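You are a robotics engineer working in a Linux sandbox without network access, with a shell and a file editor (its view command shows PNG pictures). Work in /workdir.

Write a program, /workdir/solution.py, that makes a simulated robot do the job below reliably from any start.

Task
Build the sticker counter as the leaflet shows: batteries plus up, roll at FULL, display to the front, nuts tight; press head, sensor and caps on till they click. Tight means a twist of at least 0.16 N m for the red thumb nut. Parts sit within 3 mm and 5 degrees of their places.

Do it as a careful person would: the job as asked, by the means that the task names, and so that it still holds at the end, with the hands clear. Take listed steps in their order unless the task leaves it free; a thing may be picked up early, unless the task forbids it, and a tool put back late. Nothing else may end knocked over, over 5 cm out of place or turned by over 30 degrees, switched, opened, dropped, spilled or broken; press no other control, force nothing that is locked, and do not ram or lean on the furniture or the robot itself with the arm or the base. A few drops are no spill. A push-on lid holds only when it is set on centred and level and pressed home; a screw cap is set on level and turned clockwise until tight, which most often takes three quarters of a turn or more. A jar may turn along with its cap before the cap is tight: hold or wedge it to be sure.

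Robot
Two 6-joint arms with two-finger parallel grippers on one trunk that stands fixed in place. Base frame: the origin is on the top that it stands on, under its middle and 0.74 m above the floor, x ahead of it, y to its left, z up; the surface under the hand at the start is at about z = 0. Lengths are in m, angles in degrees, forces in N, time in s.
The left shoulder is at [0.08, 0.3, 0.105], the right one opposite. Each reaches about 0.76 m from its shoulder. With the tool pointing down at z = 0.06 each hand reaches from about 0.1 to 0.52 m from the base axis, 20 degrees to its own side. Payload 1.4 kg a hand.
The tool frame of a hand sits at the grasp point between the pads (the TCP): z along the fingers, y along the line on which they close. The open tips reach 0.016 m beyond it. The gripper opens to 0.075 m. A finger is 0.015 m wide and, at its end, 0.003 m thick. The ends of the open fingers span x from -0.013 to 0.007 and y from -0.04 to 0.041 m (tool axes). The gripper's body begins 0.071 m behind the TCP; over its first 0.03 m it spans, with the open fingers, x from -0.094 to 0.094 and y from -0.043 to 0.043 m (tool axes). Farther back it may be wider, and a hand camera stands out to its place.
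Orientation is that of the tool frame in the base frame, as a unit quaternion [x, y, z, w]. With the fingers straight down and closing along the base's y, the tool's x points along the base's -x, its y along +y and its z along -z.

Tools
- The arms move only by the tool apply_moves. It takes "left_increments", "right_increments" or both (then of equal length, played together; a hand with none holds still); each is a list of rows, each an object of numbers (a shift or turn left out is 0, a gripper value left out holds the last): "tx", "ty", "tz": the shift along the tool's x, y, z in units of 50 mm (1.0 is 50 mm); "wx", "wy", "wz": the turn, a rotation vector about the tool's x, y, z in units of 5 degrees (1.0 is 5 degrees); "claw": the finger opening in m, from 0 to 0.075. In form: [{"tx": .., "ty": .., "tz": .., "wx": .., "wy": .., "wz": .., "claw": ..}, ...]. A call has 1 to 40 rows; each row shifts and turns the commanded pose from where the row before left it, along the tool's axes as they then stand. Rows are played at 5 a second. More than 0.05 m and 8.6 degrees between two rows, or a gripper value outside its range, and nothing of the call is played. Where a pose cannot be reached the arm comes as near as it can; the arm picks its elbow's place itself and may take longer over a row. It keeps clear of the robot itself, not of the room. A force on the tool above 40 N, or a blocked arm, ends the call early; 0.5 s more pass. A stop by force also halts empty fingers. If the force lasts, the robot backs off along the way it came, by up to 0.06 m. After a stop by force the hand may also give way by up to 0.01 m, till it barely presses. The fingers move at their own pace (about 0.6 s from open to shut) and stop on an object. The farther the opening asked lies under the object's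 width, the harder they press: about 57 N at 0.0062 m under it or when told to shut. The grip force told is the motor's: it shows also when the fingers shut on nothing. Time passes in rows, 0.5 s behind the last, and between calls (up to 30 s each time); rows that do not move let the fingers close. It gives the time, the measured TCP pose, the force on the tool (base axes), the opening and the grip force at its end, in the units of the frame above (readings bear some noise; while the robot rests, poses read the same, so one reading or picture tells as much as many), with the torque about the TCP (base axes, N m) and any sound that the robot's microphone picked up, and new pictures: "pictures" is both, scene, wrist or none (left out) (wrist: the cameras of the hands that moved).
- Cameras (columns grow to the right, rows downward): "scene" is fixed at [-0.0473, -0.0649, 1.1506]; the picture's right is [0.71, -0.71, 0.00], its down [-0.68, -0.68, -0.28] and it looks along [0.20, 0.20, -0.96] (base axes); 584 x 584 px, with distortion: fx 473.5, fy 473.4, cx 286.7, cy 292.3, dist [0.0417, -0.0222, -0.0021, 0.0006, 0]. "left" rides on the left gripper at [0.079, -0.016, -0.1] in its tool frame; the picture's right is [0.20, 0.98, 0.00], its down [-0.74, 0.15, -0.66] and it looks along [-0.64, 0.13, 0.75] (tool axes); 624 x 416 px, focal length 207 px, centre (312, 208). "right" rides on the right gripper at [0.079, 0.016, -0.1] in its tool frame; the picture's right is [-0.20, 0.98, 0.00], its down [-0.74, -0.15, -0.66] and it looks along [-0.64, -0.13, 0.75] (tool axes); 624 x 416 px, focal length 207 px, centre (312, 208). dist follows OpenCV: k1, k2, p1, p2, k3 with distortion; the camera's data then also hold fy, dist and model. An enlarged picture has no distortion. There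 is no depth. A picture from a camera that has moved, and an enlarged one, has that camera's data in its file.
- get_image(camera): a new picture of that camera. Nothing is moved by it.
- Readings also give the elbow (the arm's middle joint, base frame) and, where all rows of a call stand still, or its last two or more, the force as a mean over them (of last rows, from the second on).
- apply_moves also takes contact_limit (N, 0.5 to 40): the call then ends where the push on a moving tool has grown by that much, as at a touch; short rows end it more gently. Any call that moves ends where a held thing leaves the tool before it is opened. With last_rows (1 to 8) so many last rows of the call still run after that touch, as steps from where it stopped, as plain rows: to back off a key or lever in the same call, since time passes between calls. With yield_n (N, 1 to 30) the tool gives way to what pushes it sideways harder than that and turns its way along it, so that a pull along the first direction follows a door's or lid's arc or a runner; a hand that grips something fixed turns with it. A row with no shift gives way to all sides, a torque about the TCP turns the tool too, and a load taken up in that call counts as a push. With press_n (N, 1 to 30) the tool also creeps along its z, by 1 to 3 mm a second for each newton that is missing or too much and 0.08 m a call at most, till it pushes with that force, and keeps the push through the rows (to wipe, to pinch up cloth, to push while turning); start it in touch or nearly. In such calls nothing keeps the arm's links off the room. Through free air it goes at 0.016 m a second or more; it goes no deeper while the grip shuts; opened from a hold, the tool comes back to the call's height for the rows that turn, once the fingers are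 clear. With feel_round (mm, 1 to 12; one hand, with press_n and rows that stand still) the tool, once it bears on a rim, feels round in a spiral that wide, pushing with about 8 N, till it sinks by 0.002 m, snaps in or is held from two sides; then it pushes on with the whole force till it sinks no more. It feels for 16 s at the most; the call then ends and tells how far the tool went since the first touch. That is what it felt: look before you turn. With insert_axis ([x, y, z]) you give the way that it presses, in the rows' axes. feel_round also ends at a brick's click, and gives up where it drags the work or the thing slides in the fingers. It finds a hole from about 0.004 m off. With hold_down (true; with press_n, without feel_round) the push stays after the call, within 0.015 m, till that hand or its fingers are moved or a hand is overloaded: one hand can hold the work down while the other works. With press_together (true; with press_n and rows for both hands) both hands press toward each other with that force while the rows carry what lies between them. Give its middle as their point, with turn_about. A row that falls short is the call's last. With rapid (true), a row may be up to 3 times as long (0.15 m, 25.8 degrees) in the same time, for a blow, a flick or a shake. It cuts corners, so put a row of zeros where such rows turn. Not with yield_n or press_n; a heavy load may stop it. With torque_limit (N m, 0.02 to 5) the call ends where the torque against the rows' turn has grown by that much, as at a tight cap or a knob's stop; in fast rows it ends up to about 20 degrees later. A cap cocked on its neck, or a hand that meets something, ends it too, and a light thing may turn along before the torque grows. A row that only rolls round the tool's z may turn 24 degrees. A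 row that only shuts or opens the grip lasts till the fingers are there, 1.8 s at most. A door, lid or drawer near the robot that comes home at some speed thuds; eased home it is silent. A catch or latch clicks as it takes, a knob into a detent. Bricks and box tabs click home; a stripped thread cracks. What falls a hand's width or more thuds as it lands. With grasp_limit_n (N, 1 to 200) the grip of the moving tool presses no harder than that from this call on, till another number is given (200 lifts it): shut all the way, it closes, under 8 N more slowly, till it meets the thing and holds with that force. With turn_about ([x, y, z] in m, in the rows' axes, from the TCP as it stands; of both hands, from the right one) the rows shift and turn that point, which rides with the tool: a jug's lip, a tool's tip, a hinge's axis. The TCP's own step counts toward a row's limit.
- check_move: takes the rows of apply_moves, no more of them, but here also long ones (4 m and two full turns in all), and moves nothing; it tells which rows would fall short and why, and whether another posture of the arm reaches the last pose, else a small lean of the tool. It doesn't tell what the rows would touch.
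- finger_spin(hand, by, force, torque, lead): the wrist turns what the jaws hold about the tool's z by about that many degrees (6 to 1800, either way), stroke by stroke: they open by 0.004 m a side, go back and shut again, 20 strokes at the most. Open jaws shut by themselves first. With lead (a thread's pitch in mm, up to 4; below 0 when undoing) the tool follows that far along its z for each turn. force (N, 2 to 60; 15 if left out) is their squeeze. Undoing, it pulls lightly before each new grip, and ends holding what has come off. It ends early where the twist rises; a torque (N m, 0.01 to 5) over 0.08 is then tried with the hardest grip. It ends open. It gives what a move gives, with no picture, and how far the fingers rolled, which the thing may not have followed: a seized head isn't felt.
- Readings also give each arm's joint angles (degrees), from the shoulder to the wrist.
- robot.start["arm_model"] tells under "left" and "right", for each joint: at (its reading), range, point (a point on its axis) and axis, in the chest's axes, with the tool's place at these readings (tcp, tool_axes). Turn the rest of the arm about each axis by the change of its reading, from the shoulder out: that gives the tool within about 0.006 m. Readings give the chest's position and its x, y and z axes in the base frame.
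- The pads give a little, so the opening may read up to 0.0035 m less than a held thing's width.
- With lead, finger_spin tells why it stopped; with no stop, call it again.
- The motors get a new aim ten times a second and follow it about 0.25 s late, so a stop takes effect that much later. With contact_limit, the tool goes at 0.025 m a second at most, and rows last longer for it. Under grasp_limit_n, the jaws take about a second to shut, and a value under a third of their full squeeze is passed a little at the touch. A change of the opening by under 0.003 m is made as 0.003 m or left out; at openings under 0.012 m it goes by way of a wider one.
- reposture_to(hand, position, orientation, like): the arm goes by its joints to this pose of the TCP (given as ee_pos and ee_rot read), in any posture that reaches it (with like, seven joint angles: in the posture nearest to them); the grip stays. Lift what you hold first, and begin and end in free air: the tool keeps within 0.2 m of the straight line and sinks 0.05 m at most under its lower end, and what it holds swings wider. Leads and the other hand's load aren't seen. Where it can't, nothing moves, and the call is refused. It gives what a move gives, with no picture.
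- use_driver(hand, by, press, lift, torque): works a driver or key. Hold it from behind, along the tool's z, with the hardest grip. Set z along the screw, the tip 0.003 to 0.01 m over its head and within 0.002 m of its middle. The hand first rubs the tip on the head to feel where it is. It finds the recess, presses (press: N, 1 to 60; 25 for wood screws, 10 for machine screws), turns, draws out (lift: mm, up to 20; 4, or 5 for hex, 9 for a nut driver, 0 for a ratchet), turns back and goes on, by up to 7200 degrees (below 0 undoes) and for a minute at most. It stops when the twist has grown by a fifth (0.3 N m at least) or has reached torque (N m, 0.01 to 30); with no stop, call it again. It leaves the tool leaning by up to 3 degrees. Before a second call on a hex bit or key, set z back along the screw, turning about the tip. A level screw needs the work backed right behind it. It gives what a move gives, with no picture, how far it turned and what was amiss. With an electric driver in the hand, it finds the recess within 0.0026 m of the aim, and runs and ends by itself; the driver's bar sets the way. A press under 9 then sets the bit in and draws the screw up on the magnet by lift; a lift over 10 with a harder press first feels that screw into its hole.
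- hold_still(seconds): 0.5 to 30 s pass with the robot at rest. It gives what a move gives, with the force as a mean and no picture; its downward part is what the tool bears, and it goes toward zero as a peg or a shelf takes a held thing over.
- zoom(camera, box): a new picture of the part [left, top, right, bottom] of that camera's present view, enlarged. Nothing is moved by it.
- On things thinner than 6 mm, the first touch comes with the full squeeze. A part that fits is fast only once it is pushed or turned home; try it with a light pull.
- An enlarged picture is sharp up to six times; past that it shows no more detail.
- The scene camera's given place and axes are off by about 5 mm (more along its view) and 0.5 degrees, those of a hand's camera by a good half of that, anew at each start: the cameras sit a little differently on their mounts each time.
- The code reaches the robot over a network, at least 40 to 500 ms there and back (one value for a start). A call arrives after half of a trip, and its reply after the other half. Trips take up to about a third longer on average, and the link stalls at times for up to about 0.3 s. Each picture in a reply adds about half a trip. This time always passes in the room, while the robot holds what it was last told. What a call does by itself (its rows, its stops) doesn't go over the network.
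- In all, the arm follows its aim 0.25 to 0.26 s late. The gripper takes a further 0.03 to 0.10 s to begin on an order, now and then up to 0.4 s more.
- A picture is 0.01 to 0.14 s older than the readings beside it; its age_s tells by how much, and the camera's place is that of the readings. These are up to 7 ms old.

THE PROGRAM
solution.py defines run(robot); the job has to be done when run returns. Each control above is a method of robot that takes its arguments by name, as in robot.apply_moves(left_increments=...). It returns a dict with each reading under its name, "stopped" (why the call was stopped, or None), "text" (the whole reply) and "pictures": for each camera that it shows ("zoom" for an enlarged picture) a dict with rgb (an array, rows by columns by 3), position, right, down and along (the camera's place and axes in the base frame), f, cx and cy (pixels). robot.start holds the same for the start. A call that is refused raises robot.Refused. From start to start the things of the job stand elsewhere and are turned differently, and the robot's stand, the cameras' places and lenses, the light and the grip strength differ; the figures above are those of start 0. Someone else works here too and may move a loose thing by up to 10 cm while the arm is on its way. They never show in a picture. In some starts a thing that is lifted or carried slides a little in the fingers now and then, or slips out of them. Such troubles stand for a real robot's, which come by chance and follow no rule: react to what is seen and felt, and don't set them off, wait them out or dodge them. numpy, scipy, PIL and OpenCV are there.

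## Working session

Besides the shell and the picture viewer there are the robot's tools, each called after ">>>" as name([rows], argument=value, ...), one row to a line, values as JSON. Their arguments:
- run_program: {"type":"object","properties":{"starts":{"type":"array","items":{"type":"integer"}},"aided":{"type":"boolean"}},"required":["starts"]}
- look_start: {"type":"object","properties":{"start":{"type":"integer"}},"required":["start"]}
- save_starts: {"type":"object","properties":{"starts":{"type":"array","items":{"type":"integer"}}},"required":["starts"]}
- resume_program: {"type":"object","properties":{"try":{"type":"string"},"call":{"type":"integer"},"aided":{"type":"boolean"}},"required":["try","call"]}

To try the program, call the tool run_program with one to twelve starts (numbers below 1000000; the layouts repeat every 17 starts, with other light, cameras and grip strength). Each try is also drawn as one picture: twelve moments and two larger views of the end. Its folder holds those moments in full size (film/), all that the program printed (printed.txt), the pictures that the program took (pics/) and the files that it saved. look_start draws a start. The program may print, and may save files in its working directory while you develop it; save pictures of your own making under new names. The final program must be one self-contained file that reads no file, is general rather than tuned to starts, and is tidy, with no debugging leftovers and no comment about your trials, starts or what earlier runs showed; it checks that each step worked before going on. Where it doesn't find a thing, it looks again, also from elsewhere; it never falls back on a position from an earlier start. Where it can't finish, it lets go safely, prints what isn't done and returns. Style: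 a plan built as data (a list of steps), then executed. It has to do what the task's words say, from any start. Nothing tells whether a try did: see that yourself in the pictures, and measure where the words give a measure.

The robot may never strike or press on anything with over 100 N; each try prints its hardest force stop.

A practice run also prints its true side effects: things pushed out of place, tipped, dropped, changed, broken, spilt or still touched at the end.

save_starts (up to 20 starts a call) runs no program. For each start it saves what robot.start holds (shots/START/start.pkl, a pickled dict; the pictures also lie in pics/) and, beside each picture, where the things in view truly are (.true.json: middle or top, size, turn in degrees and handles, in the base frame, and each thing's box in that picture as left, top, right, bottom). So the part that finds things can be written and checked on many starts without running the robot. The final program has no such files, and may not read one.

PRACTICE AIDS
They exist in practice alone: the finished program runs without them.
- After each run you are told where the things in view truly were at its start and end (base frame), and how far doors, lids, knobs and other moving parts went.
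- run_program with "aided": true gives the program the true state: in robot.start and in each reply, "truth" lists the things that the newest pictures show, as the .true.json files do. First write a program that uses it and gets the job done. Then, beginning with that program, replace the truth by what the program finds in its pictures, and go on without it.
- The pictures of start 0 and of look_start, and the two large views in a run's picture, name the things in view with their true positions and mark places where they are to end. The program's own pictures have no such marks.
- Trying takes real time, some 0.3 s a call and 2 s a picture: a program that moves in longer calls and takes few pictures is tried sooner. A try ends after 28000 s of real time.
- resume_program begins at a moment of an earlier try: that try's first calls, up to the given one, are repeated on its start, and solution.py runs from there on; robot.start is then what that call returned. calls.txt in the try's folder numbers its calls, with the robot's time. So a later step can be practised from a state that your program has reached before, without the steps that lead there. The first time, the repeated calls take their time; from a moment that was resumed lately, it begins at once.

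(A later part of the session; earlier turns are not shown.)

```bash
cd /workdir && cat src/d_fit.py src/e_calib.py
```

```text
# ---------------------------------------------------------------- fitting models to pictures

class View:
    """A picture with its camera pose T and the things (model, pose) that screen it."""

    def __init__(self, picture):
        self.rgb = np.ascontiguousarray(picture["rgb"], np.uint8)
        u, _, vt = np.linalg.svd(np.array([picture["right"], picture["down"], picture["along"]]).T)
        self.T = pose(u @ vt, picture["position"])
        self.f, self.middle = picture["f"], np.array([picture["cx"], picture["cy"]]) - 0.5
        self.size = np.array(self.rgb.shape[1::-1])
        self.screens = []
        self.memo = {}

    def pixels(self, X):
        """Pixels of points in the camera's frame."""
        return self.middle + self.f * X[..., :2] / np.maximum(X[..., 2:], 1e-3)

    def project(self, X):
        return self.pixels(put(inv(self.T), X))

    def inside(self, uv, border=0):
        return ((uv >= border) & (uv <= self.size - 1 - border)).all(-1)

    def on_level(self, uv, z):
        """Where the rays through pixels meet the level z (far off, if they rise)."""
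        rays = np.concatenate([(uv - self.middle) / self.f, np.ones_like(uv[..., :1])], -1) @ self.T[:3, :3].T
        return self.T[:3, 3] + rays * ((z - self.T[2, 3]) / np.minimum(rays[..., 2:], -1e-3))

    def sample(self, uv, image=None):
        uv = uv.astype(np.float32)
        return cv2.remap(self.rgb if image is None else image, uv[..., 0], uv[..., 1],
                         cv2.INTER_LINEAR, borderMode=cv2.BORDER_REPLICATE).astype(np.float32)

    def shows(self, X, others=()):
        """Which points are in the picture and not screened."""
        Xc = put(inv(self.T), X)
        ok = (Xc[:, 2] > 0.02) & self.inside(self.pixels(Xc), 4)
        for model, T in [(m, self.T @ C) for m, C in self.screens] + list(others):
            M = inv(T)
            ok[ok] = ~hidden(model, put(M, self.T[:3, 3]), put(M, X[ok]))
        return ok


Outline = namedtuple("Outline", "X uv normal piece")
Fit = namedtuple("Fit", "T info support count")


def outline(model, T, view, spacing=6, others=()):
    """The visible edge points of a model: in its frame, in the picture, and their outward normals."""
    C = inv(view.T) @ T
    eye = inv(C)[:3, 3]
    rows = [(*edge, np.full(len(edge[0]), k)) for k, piece in enumerate(model)
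            for edge in piece.edges(eye, spacing * max(norm(piece.centre - eye), 0.05) / view.f)]
    X, D, N, K = (np.concatenate(column) for column in zip(*rows))
    ok = view.shows(put(T, X), others) & ~hidden(model, eye, X)
    X, D, N, K = X[ok], D[ok], N[ok], K[ok]
    uv = view.pixels(put(C, X))
    normal = unit(view.pixels(put(C, X + 1e-4 * D)) - uv)[:, ::-1] * [-1, 1]
    normal *= np.sign(((view.pixels(put(C, X + 1e-4 * N)) - uv) * normal).sum(1) + 1e-12)[:, None]
    return Outline(X, uv, normal, K)


def edge_candidates(view, model, line, reach):
    """Offsets (px) of the colour steps across each edge point, and their weights."""
    steps = np.arange(-reach - 3, reach + 4.0)
    across = line.uv[:, None] + steps[None, :, None] * line.normal[:, None]
    sideways = (line.normal[:, ::-1] * [-1, 1])[:, None]
    P = sum(view.sample(across + k * sideways) for k in (-1.5, 0, 1.5)) / 3
    slope = norm((P[:, 3:-1] - P[:, 1:-3]) * 0.5 + (P[:, 4:] - P[:, :-4]) * 0.25)
    a, b, c = slope[:, :-2], slope[:, 1:-1], slope[:, 2:]
    offset = steps[3:-3] + np.clip(0.5 * (a - c) / np.minimum(a - 2 * b + c, -1e-6), -0.5, 0.5)
    weight = np.clip((b / (P[:, 3:-3].mean(2) + 30) - 0.05) / 0.25, 0, 1) * (b >= a) * (b > c)
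    inner, outer = P[:, :-6].mean(2), P[:, 6:].mean(2)
    dark = np.array([model[k].dark for k in line.piece])
    weight[dark] *= 3 * ((outer > 1.3 * inner) & (inner < 130))[dark]
    return offset, weight


def fit_edges(model, T, views, prior, reaches=(12, 6, 3, 2), others=(), spacing=6):
    """Refines the pose T of a model; prior is the information on its twist about T."""
    T0, fit = T, Fit(T, 0 * prior, 0.0, 0)
    for reach in reaches:
        seen = []
        for view in views:
            line = outline(model, T, view, spacing, others)
            if len(line.X) > 3:
                width = int(reach * max(1, (view.f / 210) ** 0.7)) + 1
                seen.append((view, line, width, *edge_candidates(view, model, line, width)))
        for k in range(5 if seen else 0):
            info, pull, found = np.zeros((6, 6)), -prior @ untwist(inv(T0) @ T), []
            for view, line, width, offset, weight in seen:
                C = inv(view.T) @ T
                Xc = put(C, line.X)
                sigma = max(0.5 * width * 0.75**k, 0.6)
                miss = offset - ((view.pixels(Xc) - line.uv) * line.normal).sum(1)[:, None]
                share = weight * np.exp(-0.5 * (miss / sigma) ** 2)
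                total = share.sum(1)
                rate = np.c_[line.normal, -(line.normal * Xc[:, :2]).sum(1) / Xc[:, 2]] @ C[:3, :3] * view.f / Xc[:, 2:]
                J = np.c_[np.cross(line.X, rate), rate]
                found.append(total / (total + 0.15))
                W = found[-1] / (2.5 * sigma) ** 2
                info += J.T @ (J * W[:, None])
                pull += J.T @ (W * (share * miss).sum(1) / (total + 1e-9))
            T = T @ twist(np.linalg.solve(info + prior, pull))
            found = np.concatenate(found)
            fit = Fit(T, info, found.mean(), len(found))
    return fit


def best_outline(model, tries, view, blur=3):
    """Of the poses tries, the one at which the outline of a dark model fits best."""
    line = outline(model, tries[len(tries) // 2], view)
    if len(line.X) < 4:
        return tries[len(tries) // 2]
    light = cv2.GaussianBlur(np.log(np.float32(view.rgb).mean(2) + 20), (0, 0), blur)
    slope = np.dstack([cv2.Sobel(light, cv2.CV_32F, 1, 0), cv2.Sobel(light, cv2.CV_32F, 0, 1)]) * blur / 8
    C = inv(view.T) @ np.array(tries)
    uv = view.pixels(np.einsum("hij,nj->hni", C[:, :3, :3], line.X) + C[:, None, :3, 3])
    return tries[int(np.clip((view.sample(uv, slope) * line.normal).sum(2), -0.25, 0.25).mean(1).argmax())]


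def spread(turn, shift):
    """Information matrix of a twist from its standard deviations (degrees, mm)."""
    return np.diag(np.r_[np.broadcast_to(turn, 3) * DEG, np.broadcast_to(shift, 3) * MM] ** -2.0)


# ---------------------------------------------------------------- where the hands truly are

def adjoint(T):
    R = T[:3, :3]
    return np.block([[R, np.zeros((3, 3))], [np.cross(T[:3, 3], R.T).T, R]])


class Kinematics:
    """Turns the poses that an arm reads into true ones.

    x holds six joint offsets, the sag of three joints, a shift beyond the one that makes the
    tool's place right at the home pose, and a small turn of the tool.
    """

    SIGMA = np.r_[0.7, 0.7, 1.5, 3, 2, 3, 2, 4, 5, 1.5, 1.5, 1.5, 0.25, 0.25, 0.25] * np.repeat([DEG, MM, DEG], [9, 3, 3])

    def __init__(self, side, mount):
        self.side, self.told_mount, self.mount = side, mount, mount
        self.home = inverse(side, pose(tool_rot(0, 0), (0.4, 0.3 * SIDE[side], 0.135)))
        self.set(np.zeros(len(self.SIGMA)))

    def set(self, x):
        self.x, self.turn = x, pose(rot(x[12:]))
        drift = forward(self.side, self.home + self.offsets(self.home)) - forward(self.side, self.home)
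        self.shift = x[9:12] - drift[:3, 3]

    @staticmethod
    def levers(q):
        """How far (m) the hand's weight hangs out from the three pitching joints."""
        upper, fore, hand = (q[..., 1:k].sum(-1) for k in (2, 3, 4))
        wrist = 0.13 * np.sin(hand)
        elbow = wrist + 0.245 * np.sin(fore) - 0.06 * np.cos(fore)
        return np.stack([elbow + 0.264 * np.sin(upper), elbow, wrist], -1)

    def offsets(self, q):
        return self.x[:6] + (self.x[6:9] * (self.levers(q) - self.levers(self.home))) @ np.eye(6)[1:4]

    def pose_at(self, q):
        return shifted(forward(self.side, q + self.offsets(q)), self.shift) @ self.turn

    def true(self, read):
        return self.pose_at(inverse(self.side, read))

    def joints_for(self, true):
        q = inverse(self.side, pose(None, -self.shift) @ true @ inv(self.turn))
        return q - self.offsets(q - self.x[:6])

    def camera(self, view):
        return self.true(view.read) @ self.mount

    def camera_rates(self, view):
        """The camera's twist in the room for each entry of x."""
        def joint_twists(q):
            frames = [shifted(F, self.shift) for F in joint_frames(self.side, q + self.offsets(q))]
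            return np.array([adjoint(F)[:, :3] @ axis for F, axis in zip(frames, JOINT_AXES)]).T, frames[-1]

        q = inverse(self.side, view.read)
        (joints, tool), (at_home, home) = joint_twists(q), joint_twists(self.home)
        drift = np.eye(6)[:, 3:] @ (adjoint(pose(None, -home[:3, 3])) @ at_home)[3:]
        sag = joints[:, 1:4] * (self.levers(q) - self.levers(self.home))
        return np.c_[joints - drift, sag, np.eye(6)[:, 3:], adjoint(tool)[:, :3]]


Sighting = namedtuple("Sighting", "kinematics view thing seen weight")


def sighting(kinematics, view, thing, fit, shape_error):
    """A fit kept for calibration: the thing's pose in the camera and the weight of its twist."""
    seen = inv(view.T) @ fit.T
    A = adjoint(inv(seen) @ inv(kinematics.mount))
    noise = np.linalg.inv(fit.info + spread(30, 100)) + A @ np.linalg.inv(spread(0.2, 0.6)) @ A.T
    return Sighting(kinematics, view, thing, seen, np.linalg.inv(noise + np.linalg.inv(shape_error)))


def adjust(sightings, rounds=6):
    """Fits the arms' errors and the places of the things (upright on the table) to all sightings."""
    arms = list(dict.fromkeys(s.kinematics for s in sightings))
    things = list(dict.fromkeys(s.thing for s in sightings))
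    n, flat = len(Kinematics.SIGMA), [2, 3, 4]
    prior = np.r_[np.tile(Kinematics.SIGMA, len(arms)), np.tile([1, 0.1, 0.1], len(things))] ** -2.0
    for k in range(rounds):
        info = np.diag(prior)
        pull = -prior * np.r_[np.ravel([a.x for a in arms]), np.zeros(3 * len(things))]
        cameras = {s.view: s.kinematics for s in sightings}
        cameras = {view: (arm.camera(view), arm.camera_rates(view)) for view, arm in cameras.items()}
        misses = []
        for s in sightings:
            camera, rates = cameras[s.view]
            miss = untwist(inv(s.thing.T) @ camera @ s.seen)
            J = np.c_[adjoint(inv(s.thing.T)) @ rates, -np.eye(6)[:, flat]]
            at = np.r_[n * arms.index(s.kinematics) + np.arange(n), n * len(arms) + 3 * things.index(s.thing) + np.arange(3)]
            misses.append(miss @ s.weight @ miss)
            W = s.weight / (1 + misses[-1] / max(12, 3000 / 4**k))
            info[np.ix_(at, at)] += J.T @ W @ J
            pull[at] -= J.T @ W @ miss
        step = np.linalg.solve(info, pull)
        for arm, x in zip(arms, step[:n * len(arms)].reshape(-1, n)):
            arm.set(arm.x + x)
        for thing, (turn, x, y) in zip(things, step[n * len(arms):].reshape(-1, 3)):
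            thing.T = thing.T @ upright(x, y, 0, turn)
    return np.array(misses)


def fit_mount(kinematics, view, width):
    """Finds where the camera sits on its hand from a picture of the open fingers."""
    model, camera = finger_outline(width), view.T
    view.T = kinematics.told_mount
    T = best_outline(model, [pose(None, p) for p in grid(*[np.arange(-9, 10) * MM] * 3)], view)
    A = adjoint(inv(kinematics.told_mount))
    fit = fit_edges(model, T, [view], A.T @ spread(0.2, 8) @ A, (4, 2, 1))
    view.T = camera
    kinematics.mount = inv(fit.T) @ kinematics.told_mount
    return fit.support


def guess_base(views):
    """The rough pose of the dark plate (up to a half turn) from uncalibrated views."""
    cell, corner = 5 * MM, np.array([0.0, -0.6])
    xs, ys = (corner[k] + cell * np.arange(n) for k, n in enumerate((130, 240)))
    X = grid(xs, ys, [0.015])
    dark, count = np.zeros(len(X)), np.full(len(X), 0.5)
    for view in views:
        ok = view.shows(X) & (norm(X - view.T[:3, 3]) < 2 * view.T[2, 3])
        if ok.sum() > 500:
            light = view.sample(view.project(X).reshape(len(xs), len(ys), 2)).mean(2).ravel()
            dark += ok * np.clip(4 * (0.62 - light / np.percentile(light[ok], 80)), -1, 1)
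            count += ok
    dark, best = (dark / count).reshape(len(xs), len(ys)), (-np.inf, None)
    ticks = cell * np.arange(-38, 39)
    for yaw in np.arange(0, 180, 3) * DEG:
        gap = BASE[0].distance(grid(ticks, ticks, [0.0]) @ rot(UP * yaw) * [1, 1, 0] + BASE[0].centre)
        kernel = (gap < 0) / (gap < 0).sum() - ((gap > 0) & (gap < 0.025)) / ((gap > 0) & (gap < 0.025)).sum()
        score = cv2.filter2D(dark, -1, kernel.reshape(len(ticks), -1), borderType=cv2.BORDER_CONSTANT)
        i, j = np.unravel_index(score.argmax(), score.shape)
        best = max(best, (score[i, j], upright(xs[i], ys[j], 0, yaw)), key=lambda b: b[0])
    return best[1]


def search_base(view, T):
    """Fits the base in a view whose camera may point several degrees off."""
    turns = grid(np.arange(-8, 9), np.arange(-8, 9), np.arange(-8, 9, 2)) * DEG
    T = best_outline(BASE[:1], [view.T @ pose(rot(w)) @ inv(view.T) @ T for w in turns], view)
    return fit_edges(BASE, T, [view], spread(4, 20))
```

```bash
cd /workdir && cat src/f_detect.py src/g_arm.py
```

```text
# ---------------------------------------------------------------- finding things by colour

# Ranges of log red/green, log blue/green and log green, each less that of the table.
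COLOURS = {
    "table": ((-0.025, 0.03), (-0.04, 0.02), (-0.5, 0.3)),
    "orange": ((0.4, 0.8), (-1.1, -0.3), (-1.0, -0.1)),
    "brown": ((0.13, 0.27), (-0.38, -0.14), (-1.2, -0.1)),
    "red": ((0.5, 1.2), (-0.15, 0.1), (-1.5, -0.5)),
    "gold": ((0.05, 0.4), (-1.3, -0.35), (-1.1, 0.5)),
    "yellow": ((0.05, 0.22), (-2.2, -0.45), (-1.1, 0.3)),
    "green": ((-0.9, -0.2), (-0.45, -0.12), (-1.3, -0.3)),
    "blue": ((-0.7, -0.25), (0.3, 0.8), (-1.3, -0.2)),
    "clear": ((-0.13, -0.06), (0.07, 0.14), (-0.45, 0.05)),
    "cream": ((-0.03, 0.02), (-0.16, -0.075), (-0.15, 0.4)),
    "print": ((-0.9, -0.12), (-0.3, 0.2), (-0.9, -0.1)),
    "white": ((-0.15, -0.015), (0.045, 0.2), (0.12, 0.7)),
    "shade": ((-0.06, 0.02), (-0.05, 0.09), (-0.6, 0.3)),
    "grey": ((-0.08, -0.02), (0.085, 0.16), (-0.45, 0.25)),
    "side": ((-0.07, 0.02), (-0.03, 0.15), (-0.85, 0.0)),
    "display": ((-0.14, -0.03), (-0.35, -0.08), (-1.0, 0.0)),
    "black": ((-0.1, 0.06), (-0.05, 0.2), (-2.5, -0.8)),
    "hole": ((-3, 3), (-3, 3), (-4, -0.85)),
    "bore": ((-0.15, 0.1), (-0.1, 0.15), (-4, -0.1)),
}
SHARES = {"print": 0.3, "hole": 0.7, "bore": 0.6, "white": 0.85, "gold": 0.85}
KEY_COLOURS = {"battery": ("green", 17), "sensor": ("yellow", 27), "head": ("grey", 62), "bush": ("gold", 8),
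               "platter": ("orange", 2), "roll": ("cream", 34), "core": ("brown", 25), "flange": ("blue", 10),
               "nut": ("red", 8), "roller": ("white", 36), "cap": ("black", 7)}
CELL = 2.5 * MM
MAP_X, MAP_Y = np.arange(-0.06, 0.8, CELL), np.arange(-0.9, 0.9, CELL)


def table_colour(view, things, white=None):
    """The log colour of the table in a view; white is what it mostly is for this camera."""
    uv = grid(np.arange(8.0, view.size[0], 12), np.arange(8.0, view.size[1], 12))
    X, log = view.on_level(uv, 0), np.log(view.sample(uv[None])[0] + 4)
    ok = (norm(X - view.T[:3, 3]) < 0.45) & view.shows(X, things)
    if white is None:
        return np.median(log[ok], 0)
    ok &= (np.ptp(log - white, axis=1) < 0.06) & (abs(log - white)[:, 1] < 0.6)
    return white + (np.percentile((log - white)[ok, 1], 55) if ok.sum() > 30 else 0)


def in_range(log, stuff, softness=1.0):
    """How much (0 to 1) log colours look like the stuff."""
    tones = np.stack([log[..., 0] - log[..., 1], log[..., 2] - log[..., 1], log[..., 1]], -1)
    low, high = np.array(COLOURS[stuff], np.float32).T
    nearest = tones.clip(low, high)
    excess = (tones - nearest) / (softness * (0.2 * abs(nearest) + np.float32([0.012, 0.012, 0.05])).clip(None, 0.15))
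    return np.exp(-(excess**2).sum(-1))


def likeness(view, stuff, uv=None):
    """How much each pixel (or those at uv) looks like the stuff, in the light that the table shows near it."""
    if "log" not in view.memo:
        log = np.log(cv2.GaussianBlur(np.float32(view.rgb), (0, 0), 0.6) + 4) - np.float32(view.white)
        coarse, light = cv2.resize(log, None, fx=0.125, fy=0.125, interpolation=cv2.INTER_AREA), 0
        for softness in (1.5, 1.0):
            table = in_range(coarse - light, "table", softness)[..., None]
            sums = cv2.GaussianBlur(np.dstack([coarse * table, table]), (0, 0), 0.018 * view.f)
            light = sums[..., :3] / (sums[..., 3:] + 0.05)
        view.memo["log"] = np.int16(4000 * (log - cv2.resize(light, tuple(view.size))))
    return in_range((np.float32(view.memo["log"]) if uv is None else view.sample(uv, view.memo["log"])) / 4000, stuff)


def slopes(view, uv=None):
    """The gradients of the three log colours in each pixel, or at uv."""
    if "slopes" not in view.memo:
        blur = max(1, view.f / 400)
        log = cv2.GaussianBlur(np.log(np.float32(view.rgb) + 20), (0, 0), blur) * blur / 8
        both = np.stack([cv2.Sobel(log, -1, 1, 0), cv2.Sobel(log, -1, 0, 1)], -1).reshape(*log.shape[:2], 6)
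        view.memo["slopes"] = np.uint8((128.5 + 400 * both).clip(0, 255))
    return ((np.float32(view.memo["slopes"]) if uv is None else view.sample(uv, view.memo["slopes"])) - 128) / 400


def hand_free(view):
    """A picture that is 1 where no screen is in the way."""
    if "free" not in view.memo:
        uv = grid(np.arange(0.0, view.size[0], 4), np.arange(0.0, view.size[1], 4)) + 1.5
        free = view.shows(put(view.T, np.c_[(uv - view.middle) / view.f, np.ones(len(uv))] * 0.3))
        view.memo["free"] = cv2.erode(np.float32(free.reshape(-1, (view.size[1] + 3) // 4).T), np.ones((3, 3)))
    return cv2.resize(view.memo["free"], tuple(view.size), interpolation=cv2.INTER_NEAREST)


def ground(view):
    """A picture that is 1 on the table: smooth, of its colour, and of one piece with that near the robot."""
    table, edge = likeness(view, "table"), (slopes(view) ** 2).sum(2) > 3 * 0.018**2
    n, labels = cv2.connectedComponents(cv2.erode(np.uint8((table > 0.4) & ~edge), None), connectivity=4)
    X = square(0.25, 0.006) + view.T[:3, 3] * [1, 1, 0]
    uv = view.project(X[(reach_to(X) < 0.39) & view.shows(X)]).astype(int)
    keep = (np.bincount(labels[uv[:, 1], uv[:, 0]], minlength=n) > 20) & (np.arange(n) > 0)
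    return cv2.dilate(np.uint8(keep[labels]), np.ones((7, 7))) * table


def level_maps(view, image, z):
    """A picture laid on the level z of the map, and the weight of its view there."""
    C = inv(view.T)[:3] @ [[0, CELL, MAP_X[0]], [CELL, 0, MAP_Y[0]], [0, 0, z], [0, 0, 1]]
    H = np.array([[view.f, 0, view.middle[0]], [0, view.f, view.middle[1]], [0, 0, 1]]) @ C
    like, free = (cv2.warpPerspective(image, H, (len(MAP_Y), len(MAP_X)), flags=cv2.WARP_INVERSE_MAP | cv2.INTER_LINEAR)
                  for image in (image, hand_free(view)))
    ahead = C[2, 0] * np.arange(len(MAP_Y)) + C[2, 1] * np.arange(len(MAP_X))[:, None] + C[2, 2] > 0.02
    steep = 1 + ((MAP_X[:, None] - view.T[0, 3]) ** 2 + (MAP_Y - view.T[1, 3]) ** 2) / 0.25**2
    return like, (free * ahead / steep**2).astype(np.float32)


def consensus(views, stuff, z):
    maps = [level_maps(view, likeness(view, stuff), z) for view in views]
    return sum(like * weight for like, weight in maps) / (sum(weight for _, weight in maps) + 0.01)


def disc(radius):
    n = 2 * int(radius / CELL) + 1
    return cv2.getStructuringElement(cv2.MORPH_ELLIPSE, (n, n))


def cell_of(X):
    index = np.round((np.asarray(X)[..., :2] - [MAP_X[0], MAP_Y[0]]) / CELL).astype(int)
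    return index[..., 0].clip(0, len(MAP_X) - 1), index[..., 1].clip(0, len(MAP_Y) - 1)


def fixtures(bare):
    """A map of what is broad and long: walls, the leaflet, racks and the like."""
    _, labels, boxes, _ = cv2.connectedComponentsWithStats(cv2.morphologyEx(np.uint8(~bare), cv2.MORPH_OPEN, disc(0.016)))
    return (labels > 0) & (boxes[:, 2:4].max(1) * CELL > 0.15)[labels]


Match = namedtuple("Match", "score edges shown")


def match(kind, T, shifts, view, others=()):
    """How well (0 to 1) a view shows a part at T moved by each shift: in all, and by its edges alone; and how much of it shows."""
    model, eye = KINDS[kind].model, put(inv(T), view.T[:3, 3])
    patches = [patch for piece in model for patch in piece.skin(eye, max(1.8, KINDS[kind].radius / 6) * MM)]
    stuffs, X = np.concatenate([[stuff] * len(X) for stuff, X in patches]), np.concatenate([X for _, X in patches])
    facing = ~hidden(model, eye, X)
    shown = facing & view.shows(put(T, X), others)
    line = outline(model, T, view, 4, others)
    rim = view.on_level(line.uv + line.normal * max(2.5, 3 * MM * view.f / norm(eye)), put(T, line.X)[:, 2:])
    rim = rim[~hidden(model, eye, put(inv(T), rim)) & view.shows(rim, others)]
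    scores = [np.ones(len(shifts)) * shown.any()]
    for stuff in np.unique(stuffs[shown]):
        uv = view.project(put(T, X[shown & (stuffs == stuff)]) + shifts[:, None])
        if uv.shape[1] > 2:
            scores.append(np.minimum(likeness(view, stuff, uv).mean(1) / SHARES.get(stuff, 0.95), 1))
    if len(rim) > 2:
        scores.append(np.minimum((1 - likeness(view, KEY_COLOURS[kind][0], view.project(rim + shifts[:, None])).mean(1)) / 0.95, 1))
    edges = np.ones(len(shifts))
    if len(line.X) > 2:
        slope = slopes(view, view.project(put(T, line.X) + shifts[:, None])).reshape(len(shifts), -1, 3, 2)
        edges = 0.25 + 0.75 * np.tanh(norm((slope * line.normal[:, None]).sum(-1)) / 0.06).mean(1)
    return Match((np.prod(scores, 0) * edges) ** 0.5, edges, shown.sum() / max(facing.sum(), 1))


Seen = namedtuple("Seen", "score weight fit view")


def square(span, step):
    ticks = np.linspace(-span, span, 2 * int(span / step) + 1)
    return grid(ticks, ticks, [0.0])


def observe(kind, T, view, span, others=()):
    """Looks in one view for a part that stands within span of T."""
    shifts, close = square(span, max(1.2 * MM, span / 12)), view.f > 300
    found = match(kind, T, shifts, view, others)
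    starts = [shifts[(merit - 0.02 * norm(shifts) / span).argmax()] for merit in found[:1 + close]]
    starts = np.unique(starts, axis=0)
    if close:
        sight = unit(view.T[:3, 3] - T[:3, 3])
        starts = [by + depth * sight for depth in (0, 6 * MM, -4 * MM) for by in starts]
    prior = spread([0.5, 0.5, 6 if kind in BOXES else 0.01], [3, 3, 3 if close else 1.5])
    fit = max((fit_edges(KINDS[kind].model, shifted(T, by), [view], prior, (4, 2, 1) if close else (1, 1), others, 3) for by in starts),
              key=lambda fit: fit.support)
    colour = max(found.score.max(), match(kind, fit.T, np.zeros((1, 3)), view, others).score[0])
    pixels = view.f * MM / norm(T[:3, 3] - view.T[:3, 3])
    return Seen(colour * min(1, fit.support / 0.65), found.shown * min(pixels, 3) ** 2, fit, view)


def best_yaw(kind, T, views, span, others=()):
    """The pose near T at which the colours of a box fit the views best."""
    shifts, best = square(span, 2.5 * MM), (-1, T)
    for yaw in np.arange(0, 180, 10) * DEG:
        turned = T @ upright(0, 0, 0, yaw)
        score = sum(found.score * found.shown for found in (match(kind, turned, shifts, view, others) for view in views))
        best = max(best, (score.max(), shifted(turned, shifts[score.argmax()])), key=lambda b: b[0])
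    return best[1]


def appraise(kind, T, views, others=(), span=0.008):
    """The score (0 to 1) of a part near T over the best views, its pose and the single results."""
    middle = put(T, [[0, 0, 0.6 * KINDS[kind].height * MM]])
    views = sorted((v for v in views if v.shows(middle, others)[0]), key=lambda v: norm(middle[0] - v.T[:3, 3]) / v.f)[:5]
    if kind in BOXES and views:
        T = best_yaw(kind, T, views[:3], 2 * span, others)
    seen = [observe(kind, T, view, max(span, 0.3 * KINDS[kind].radius * MM), others) for view in views]
    weights = np.array([s.weight * s.score for s in seen]) + 1e-9
    if seen:
        T = seen[weights.argmax()].fit.T
        T = upright(*(weights**2 @ [s.fit.T[:2, 3] for s in seen] / (weights**2).sum()), 0, heading(T))
    return weights.sum() / (sum(s.weight for s in seen) + 0.03), T, seen


def peaks(kind, views, chance, count):
    """The places on the map where the views agree most on the key colour of this kind."""
    stuff, z = KEY_COLOURS[kind]
    radius = KINDS[kind].radius * MM
    votes = consensus(views, stuff, z * MM)
    votes = cv2.GaussianBlur(votes, (0, 0), 0.6 * min(radius, 0.03) / CELL) - cv2.GaussianBlur(votes, (0, 0), 2 * radius / CELL)
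    votes *= chance
    for _ in range(count):
        i, j = np.unravel_index(votes.argmax(), votes.shape)
        if votes[i, j] < 0.01:
            return
        yield upright(MAP_X[i], MAP_Y[j])
        cv2.circle(votes, (int(j), int(i)), int((1.5 * radius + 0.008) / CELL), 0, -1)


# ---------------------------------------------------------------- the arms

ROW_NAMES = ("wx", "wy", "wz", "tx", "ty", "tz")
ROW_UNITS = np.repeat([5 * DEG, 50 * MM], 3)
STIFFNESS = 2300.0  # N/m, of the arm against a push from below


class Setback(Exception):
    """A step did not go as meant."""


def line(start, end, step):
    """Poses from start to end that lie at most step (and 7 degrees) apart."""
    turn, shift = untwist(inv(start) @ end)[:3], end[:3, 3] - start[:3, 3]
    n = int(max(norm(shift) / step, norm(turn) / (7 * DEG))) + 1
    return [shifted(start @ pose(rot(turn * k / n)), shift * k / n) for k in range(1, n + 1)]


class Arm:
    """An arm with its gripper and camera.  It reads and aims in its own measure; all else is true."""

    def __init__(self, robot, side):
        self.robot, self.side, self.load, self.sounds = robot, side, None, ""
        self.take(robot.start)
        self.aim = self.read
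        self.lens, self.white = View(robot.start["pictures"][side]), None
        self.kinematics = Kinematics(side, inv(self.read) @ self.lens.T)

    def take(self, reply):
        side = self.side
        self.read = pose(Rotation.from_quat(reply[f"{side}_ee_rot"]).as_matrix(), reply[f"{side}_ee_pos"])
        self.width, self.force = reply[f"{side}_width"], np.array(reply[f"{side}_ft_force"])
        self.stopped = reply.get("stopped") or ""
        self.sounds += reply.get("heard") or ""
        if reply.get('heard'): note('    heard', reply['heard'])

    def holds(self):
        return self.load is not None and self.width > self.load.width - 4 * MM and "left the tool" not in self.stopped

    @property
    def T(self):
        return self.kinematics.true(self.read)

    def aim_for(self, T):
        return forward(self.side, self.kinematics.joints_for(T))

    def play(self, aims, claw=None, rest=0, **options):
        """Moves through the aims and then rests for some rows; tells whether it got through."""
        steps = [untwist(inv(a) @ b) for a, b in zip([self.aim, *aims], aims)] + [np.zeros(6)] * rest
        if not np.isfinite(steps).all():
            raise Setback("a pose is out of reach")
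        rows = [dict(zip(ROW_NAMES, (step / ROW_UNITS).tolist())) for step in steps]
        if claw is not None:
            rows[0]["claw"] = float(np.clip(claw, 0, 0.075))
        for k in range(0, len(rows), 40):
            self.take(self.robot.apply_moves(**{f"{self.side}_increments": rows[k:k + 40]}, **options))
            if self.stopped:
                break
        start, self.aim = self.aim, [self.aim, *aims][-1]
        if "row's line" in self.stopped:
            way = unit((self.aim - start)[:3, 3])
            self.aim = shifted(self.aim, way * (way @ (self.read - self.aim)[:3, 3]))
        elif self.stopped or "press_n" in options:
            self.aim = shifted(self.read, -UP * self.force[2] / STIFFNESS)
            note('   ', self.side, {k: v for k, v in options.items() if k != 'insert_axis'}, self.stopped, 'F', self.force)
        if self.load is not None and not self.holds():
            raise Setback(f"the {self.load.kind} slipped out of the fingers")
        return not self.stopped

    def follow(self, joints, step, **options):
        """Moves freely through a close run of joint angles."""
        aims, poses = [self.aim], [forward(self.side, q) for q in joints]
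        for T, after in itertools.zip_longest(poses, poses[1:]):
            if after is None or len(line(aims[-1], after, step)) > 1:
                aims += line(aims[-1], T, step)
        done = self.play(aims[1:], **options)
        self.recentre()
        return done

    def recentre(self):
        """In free air the hand rests near its aim; that keeps track of the aim."""
        lag = untwist(inv(self.aim) @ self.read)
        self.aim = self.aim @ twist(lag * (1 if norm(lag[3:]) > 4 * MM else 0.3))

    def move(self, goal, step=0.012, **options):
        """Moves along a straight line."""
        done = self.play([self.aim_for(T) for T in line(self.kinematics.true(self.aim), goal, step)], **options)
        if done:
            self.recentre()
        return done

    def shift(self, by, step=0.012, **options):
        """Moves on from the present aim."""
        start = self.kinematics.true(self.aim)
        return self.play([self.aim_for(T) for T in line(start, shifted(start, by), step)], **options)

    def settle(self, place, within, tries=6):
        """Nudges the hand against the joints' friction till it stands at place."""
        gain, last = 0.8, np.zeros(3)
        for _ in range(tries):
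            miss = (place - self.T[:3, 3]) * [1, 1, 0.4]
            if norm(miss) < within:
                break
            gain *= 0.5 if miss @ last < -0.5 * last @ last else 1
            self.shift(gain * miss)
            last = miss
        note('   settled', _, (place - self.T[:3, 3]) / MM, 'bias', (self.aim - self.read)[:3, 3] / MM)

    def press(self, force, rows=8, **options):
        """Pushes straight down."""
        down = self.aim_for(shifted(self.T, -0.01 * UP))[:3, 3] - self.read[:3, 3]
        self.play([], rest=rows, press_n=force, insert_axis=(unit(down) @ self.aim[:3, :3]).tolist(), **options)

    def ease(self):
        """Takes the push off what the hand stands on."""
        for _ in range(3):
            if self.force[2] > 3:
                self.shift(UP * (self.force[2] - 1) / STIFFNESS)

    def grip(self, width, **options):
        self.play([], claw=width, rest=3, **options)

    def picture(self, around=None):
        """A view of the hand's camera: the whole one, or one enlarged around some points."""
        if around is None:
            reply = self.robot.get_image(camera=self.side)
        else:
            uv, whole = self.lens.pixels(put(inv(self.T @ self.kinematics.mount), around)), self.lens.size
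            size = whole * np.clip((np.ptp(uv, axis=0) / whole).max(), 1 / 6, 0.95)
            corner = np.clip((uv.min(0) + uv.max(0) - size) / 2, 0, whole - size)
            reply = self.robot.zoom(camera=self.side, box=np.r_[corner, corner + size].astype(int).tolist())
        self.sounds += reply.get("heard") or ""
        view = View(next(iter(reply["pictures"].values())))
        view.arm, view.read, view.T = self, self.read, self.T @ self.kinematics.mount
        view.screens = [(hand_screen(self.width), inv(self.kinematics.mount))]
        return view
```

```bash
cd /workdir && cat src/h_world.py src/i_plan.py
```

```text
# ---------------------------------------------------------------- what is known of the table

LEVELS = np.arange(0, 0.42, 0.01)
FAR = 0.04  # distances beyond this are all the same


class Thing:
    """The base or a part.  While held it has a grip (its pose in the tool), once fitted a seat (on the base)."""

    def __init__(self, kind, T, score=1.0):
        self.kind, self.T, self.score, self.grip, self.width, self.seat = kind, T, score, None, None, None
        self.model = BASE if kind == "base" else KINDS[kind].model
        self.radius, self.height = (0.16, 0.1) if kind == "base" else (KINDS[kind].radius * MM, KINDS[kind].height * MM)

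    def box(self, margin):
        """The corners of a box around it."""
        r = self.radius + margin
        return put(self.T, grid([-r, r], [-r, r], [0, self.height]))

    def points(self):
        """Points all over it, in its own frame."""
        ticks = np.linspace(-self.radius, self.radius, 3 + 2 * int(self.radius / 0.008))
        X = grid(ticks, ticks, np.linspace(0, self.height, 4))
        return X[distance_to(self.model, X) < 2 * MM]


def distance_to(model, X):
    return np.min([piece.distance(X) for piece in model if piece.planes is not None], 0)


class World:
    def __init__(self):
        self.base, self.parts = None, []
        self.bare = np.zeros((len(MAP_X), len(MAP_Y)), bool)
        self.seen = np.zeros(self.bare.shape, np.float32)
        self.roof = np.full(self.bare.shape, LEVELS[-1], np.float32)
        self.room = None

    def things(self, but=()):
        return [t for t in [self.base, *self.parts] if t is not None and t.grip is None and t not in but]

    def screens(self, but=()):
        return [(t.model, t.T) for t in self.things(but)]

    def loose(self, kind=None):
        return [t for t in self.parts if t.seat is None and t.grip is None and kind in (None, t.kind)]

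    def move_base(self, T):
        self.base.T = T
        for part in self.parts:
            if part.seat is not None:
                part.T = T @ part.seat

    def footprints(self, margin):
        """A map of the ground that the known things take up."""
        X, taken = grid(MAP_X, MAP_Y, [0.002]), np.zeros(self.bare.size, bool)
        for thing in self.things():
            near = norm(X - thing.T[:3, 3]) < thing.radius + thing.height + margin
            taken[near] |= distance_to(thing.model, put(inv(thing.T), X[near])) < margin
        return taken.reshape(self.bare.shape)

    def learn(self, views):
        """Notes where the views show bare table; the air that they see it through is empty."""
        for view in views:
            like, weight = level_maps(view, ground(view), 0)
            through = (cv2.blur(like, (3, 3)) > 0.6) & (weight > 0.03)
            self.bare, self.seen = self.bare | through, np.maximum(self.seen, weight)
            through = cv2.erode(np.uint8(through), disc(CELL))
            foot = (view.T[1::-1, 3] - [MAP_Y[0], MAP_X[0]]) / CELL
            for z in LEVELS[LEVELS < 0.6 * view.T[2, 3]]:
                k = 1 - z / view.T[2, 3]
                free = cv2.warpAffine(through, np.c_[k * np.eye(2), (1 - k) * foot], self.bare.shape[::-1]) > 0
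                self.roof[free] = np.minimum(self.roof[free], z)

    def chart(self):
        """Works out how far each point is from what is not of the kit.  Broad things may rise steeply away from the robot."""
        own = (MAP_X[:, None] < 0.14) & (abs(MAP_Y) < 0.42)
        self.bare |= self.footprints(0.012)
        broad = fixtures(self.bare | own)
        odd = cv2.morphologyEx(np.uint8(~(self.bare | own | self.footprints(0.03))), cv2.MORPH_OPEN, disc(0.005))
        depth = np.zeros(broad.shape)
        for i in range(1, len(MAP_X)):
            depth[i] = broad[i] * (depth[i - 1] + CELL)
        self.top = np.minimum(self.roof, np.where(broad, 0.025 + 1.9 * depth, 0.065 * odd))
        sideways = [cv2.distanceTransform(np.uint8(self.top[::2, ::2] <= z), cv2.DIST_L2, 5).clip(0, 99) * 2 * CELL - CELL
                    for z in LEVELS]
        self.room = np.array([np.min([np.hypot(sideways[j].clip(0, FAR), max(LEVELS[k] - LEVELS[j] - 0.005, 0))
                                      for j in range(max(k - 4, 0), k + 1)], 0) for k in range(len(LEVELS))], np.float32)

    def clearance(self, X, but=(), more=()):
        """How far the points X are from the room, the robot's stand, the things and more (model, pose) pairs."""
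        shape, X = X.shape[:-1], X.reshape(-1, 3)
        if self.room is None:
            gap = np.minimum(X[:, 2] - 0.1, FAR)
        else:
            index = [X[:, 2] / LEVELS[1], (X[:, 0] - MAP_X[0]) / (2 * CELL), (X[:, 1] - MAP_Y[0]) / (2 * CELL)]
            gap = map_coordinates(self.room, index, order=1, mode="nearest").astype(float)
        for model, T in [(STAND, np.eye(4)), *self.screens(but), *more]:
            solid = [piece for piece in model if piece.planes is not None]
            reach = max(norm(piece.centre) + np.linalg.norm(piece.half) + getattr(piece, "r", 0) for piece in solid)
            near = np.flatnonzero((abs(X[:, 0] - T[0, 3]) < reach + FAR) & (abs(X[:, 1] - T[1, 3]) < reach + FAR))
            near = near[X[near, 2] < T[2, 3] + reach + FAR]
            gap[near] = np.minimum(gap[near], distance_to(solid, put(inv(T), X[near])))
        return gap.reshape(shape)

# ---------------------------------------------------------------- planning routes and grasps

PINCH = np.array([0, 0, 10 * MM])  # where in the tool a part's axis passes
PLAY = 18 * MM                     # how much wider than a part the fingers come to it
RELEASE = 10 * MM                  # and how much wider they leave it
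LEANS = np.array([0, 5, 10, 15, 20, 27, 35, 45, -7, -15, -25, -35]) * DEG
YAWS = np.arange(-180, 180, 15) * DEG


def hand_clearance(world, poses, X, but=(), more=()):
    """How near the tool's points X come to anything, at each of the poses."""
    return world.clearance(X @ poses[..., :3, :3].swapaxes(-1, -2) + poses[..., None, :3, 3], but, more).min(-1)


def route(world, arm, goal, width, more):
    """Joint angles that lead the hand and its load to the goal, clear of all things."""
    start, end = arm.kinematics.joints_for(arm.T), arm.kinematics.joints_for(goal)
    if joint_margin(end) < 0:
        raise Setback("a place is out of reach")
    X = np.r_[hand_points(max(width, arm.width)), put(arm.load.grip, arm.load.points()) if arm.load else np.zeros((0, 3))]
    raised = lambda q, by: q - [0, by * DEG, 0, 0, 0, 0]
    folded = np.r_[(start[0] + end[0]) / 2, np.array([-15, 105, 65, 0, 0]) * DEG]
    detours = [[]] + [[raised(start, a), *middle, raised(end, b)] for middle in ([], [folded])
                      for a, b in ((6, 6), (12, 12), (0, 12), (12, 0), (20, 20), (8, 24), (24, 8), (30, 30))]
    best = (np.inf, 0, None)
    for vias in detours:
        stops = [start, *vias, end]
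        joints = np.concatenate([[start]] + [np.linspace(a, b, 2 + int(abs(b - a).max() / (2 * DEG)))[1:] for a, b in zip(stops, stops[1:])])
        poses = np.array([arm.kinematics.pose_at(q) for q in joints])
        gap = hand_clearance(world, poses, X, more=more)
        gone = np.r_[0, np.cumsum(norm(np.diff(poses[:, :3, 3], axis=0)))]
        need = np.minimum(0.025, np.minimum(gap[0] + 0.2 * gone, gap[-1] + 0.2 * (gone[-1] - gone)) - 0.002)
        best = min(best, ((need - gap).max(), gap.min() - min(gap[0], gap[-1], 0.005), joints), key=lambda b: b[0])
        if best[0] <= 0:
            break
    note('   route', len(vias), 'short %.1f ends %.1f %.1f least %.1f' % (best[0] / MM, gap[0] / MM, gap[-1] / MM, gap.min() / MM))
    if best[1] < -0.002:
        raise Setback("there is no clear way")
    return best[2]


def tool_at(kind, T, yaw, lean):
    """The pose of the tool that holds a part standing at T."""
    R = tool_rot(yaw, lean)
    height = (GRASPS[kind].tip + 6 * np.cos(lean) + 6.3 * abs(np.sin(lean))) * MM
    return pose(R, T[:3, 3] + height * UP - R @ PINCH)


def stance_costs(world, arm, poses, rise, width, but, more):
    """The cost of working at each tool pose and on the way up from it; infinite where that can't be done."""
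    heights = np.linspace(0, rise, 2 + int(rise / 0.035))
    strokes = poses[:, None] + (pose(None, UP) - np.eye(4)) * heights[:, None, None]
    q = arm.kinematics.joints_for(strokes)
    margin, gap = joint_margin(q).min(1), np.zeros(len(poses))
    able = margin > 2 * DEG
    if able.any():
        gap[able] = hand_clearance(world, strokes[able], hand_points(width), but, more).min(1)
    cost = (3 * ((0.014 - gap).clip(0) / 0.01) ** 2 + ((10 * DEG - margin).clip(0) / (7 * DEG)) ** 2
            + (q[:, 0, 4] / (35 * DEG)) ** 2 + (q[:, 0, 5] / (160 * DEG)) ** 2)
    return np.where(able & (gap > 1.5 * MM), cost, np.inf)


class Stances:
    """The best heading of the hand and its cost, by arm, by face of the part and by lean, for a part at T."""

    def __init__(self, world, arms, part, T, rise, play):
        self.T = T
        shape = (len(arms), 4 if part.kind in BOXES else 1, len(LEANS))
        self.cost, self.yaw = np.zeros(shape), np.zeros(shape)
        for a, face in np.ndindex(shape[:2]):
            yaws = np.array([heading(T) + face * np.pi / 2]) if part.kind in BOXES else YAWS
            poses = np.array([tool_at(part.kind, T, yaw, lean) for lean in LEANS for yaw in yaws])
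            width = min(width_of(part.kind, face) + play, 0.075)
            cost = stance_costs(world, arms[a], poses, rise, width, [part], []).reshape(len(LEANS), -1)
            self.cost[a, face], self.yaw[a, face] = cost.min(1), yaws[cost.argmin(1)]


def width_of(kind, face):
    widths = GRASPS[kind].widths
    return widths[face % len(widths)] * MM


def lift_of(kind):
    """How far the hand goes straight down to a part on the table, and up again."""
    return max(KINDS[kind].height - GRASPS[kind].tip + 15, 35) * MM


Carry = namedtuple("Carry", "cost arm width lean yaw_from yaw_to to")


def best_carry(arms, part, source, target, easy_lean):
    cost = source.cost + target.cost + (LEANS / easy_lean) ** 2
    at = np.unravel_index(cost.argmin(), cost.shape)
    return Carry(cost[at], arms[at[0]], width_of(part.kind, at[1]), LEANS[at[2]], source.yaw[at], target.yaw[at], target.T)


def free_spots(world, arms, part, goal, count):
    """Roomy places on the table that the arm nearest to the part and the one nearest to its goal reach well."""
    X = grid(np.arange(0.1, 0.52, 0.01), np.arange(-0.6, 0.6, 0.01), [0.008])
    around = X[:, None] + np.r_[circle(12) * (part.radius + 0.005), circle(6) * part.radius / 2]
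    room = world.clearance(around, [part]).min(1)
    merit = np.where((room > 0.012) & world.bare[cell_of(around)].all(1), room, -np.inf)
    for end, easy in ((part.T, 0.42), (goal, 0.36)):
        out = norm((X - min((shoulder(arm.side) for arm in arms), key=lambda s: norm(s - end[:3, 3])))[:, :2])
        merit -= 0.25 * ((out - easy).clip(0) + (0.22 - out).clip(0)) + 0.01 * norm(X - end[:3, 3])
    for _ in range(count):
        spot = X[merit.argmax()]
        if np.isfinite(merit.max()):
            yield spot[:2]
        merit[norm(X - spot) < 0.05] = -np.inf


def plan_carry(world, arms, part, goal, rise):
    """The next carry of a part: to its goal, or else to a place from which it can be taken there."""
    def on_table(T):
        return Stances(world, arms, part, T, lift_of(part.kind), PLAY)

    source, target = on_table(part.T), Stances(world, arms, part, goal, rise, RELEASE)
    best = best_carry(arms, part, source, target, 12 * DEG)
    note('   direct', best.arm.side, '%.1f' % best.cost, np.array(best[3:6]) / DEG)
    if best.cost > 6:
        for spot in free_spots(world, arms, part, goal, 6):
            for yaw in np.arange(0, 360, 30) * DEG if part.kind in BOXES else [0]:
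                halt = on_table(upright(*spot, 0, yaw))
                first = best_carry(arms, part, source, halt, 35 * DEG)
                cost = 3 + first.cost + best_carry(arms, part, halt, target, 12 * DEG).cost
                best = min(best, first._replace(cost=cost), key=lambda c: c.cost)
        note('   chosen', best.arm.side, '%.1f' % best.cost, np.array(best[3:6]) / DEG, best.to[:3, 3] / MM)
    if np.isinf(best.cost):
        raise Setback(f"no hand can bring the {part.kind} to its place")
    return best


def plan_strokes(world, arms, nut, T):
    """The arm and the lean that turn a nut at T farthest in one go, and the headings on the way, clockwise."""
    runs = []
    for arm, lean in itertools.product(arms, LEANS[LEANS >= 0]):
        out = T[:3, 3] - shoulder(arm.side)
        yaws = np.arctan2(out[1], out[0]) + np.arange(112, -113, -8) * DEG
        poses = np.array([tool_at("nut", T, yaw, lean) for yaw in yaws])
        able = stance_costs(world, arm, poses, 0.03, width_of("nut", 0) + RELEASE, [nut], []) < 6
        runs += [(arm, lean, yaws[list(run)]) for ok, run in itertools.groupby(range(len(yaws)), lambda k: able[k]) if ok]
    runs = [run for run in runs if len(run[2]) > 4]
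    if not runs:
        raise Setback("no hand can turn the nut")
    return max(runs, key=lambda run: np.ptp(run[2]) * (1 - run[1]))


def viewpoint(world, arms, place, along=None):
    """An arm and a tool pose that give a good look at a place, if asked along a given direction or against it."""
    best = (np.inf, None, None)
    choices = grid(YAWS, np.array([0, 15, 30]) * DEG, [-0.03, 0.03, 0.09, 0.16], [0.11, 0.15])
    poses = np.array([pose(tool_rot(yaw, lean), place * [1, 1, 0] + rot(UP * yaw) @ [-back, 0, z]) for yaw, lean, back, z in choices])
    for arm in arms:
        eyes = poses @ arm.kinematics.mount
        sight = place - eyes[:, :3, 3]
        cost = norm(sight) / 0.04 + (sight[:, :2] ** 2).sum(1) / sight[:, 2] ** 2
        if along is not None:
            cost += 12 * (1 - abs(unit(sight) @ along))
        in_tool = np.einsum("hij,hi->hj", poses[:, :3, :3], place - poses[:, :3, 3])
        in_eye = put(inv(arm.kinematics.mount), in_tool)
        shown = arm.lens.inside(arm.lens.pixels(in_eye), 45) & (in_eye[:, 1] < 0.02 * in_eye[:, 2])
        shown &= joint_margin(arm.kinematics.joints_for(poses)) > 4 * DEG
        for k in sorted(np.flatnonzero(shown), key=lambda k: cost[k])[:40]:
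            ray = place + np.linspace(0.04, 0.12, 9)[:, None] * -unit(sight[k])
            total = cost[k] + 4 * (world.clearance(ray).min() < 0.003)
            if total < best[0] and hand_clearance(world, poses[k], hand_points(0)) > 0.025:
                best = (total, arm, poses[k])
    return best[1:]
```

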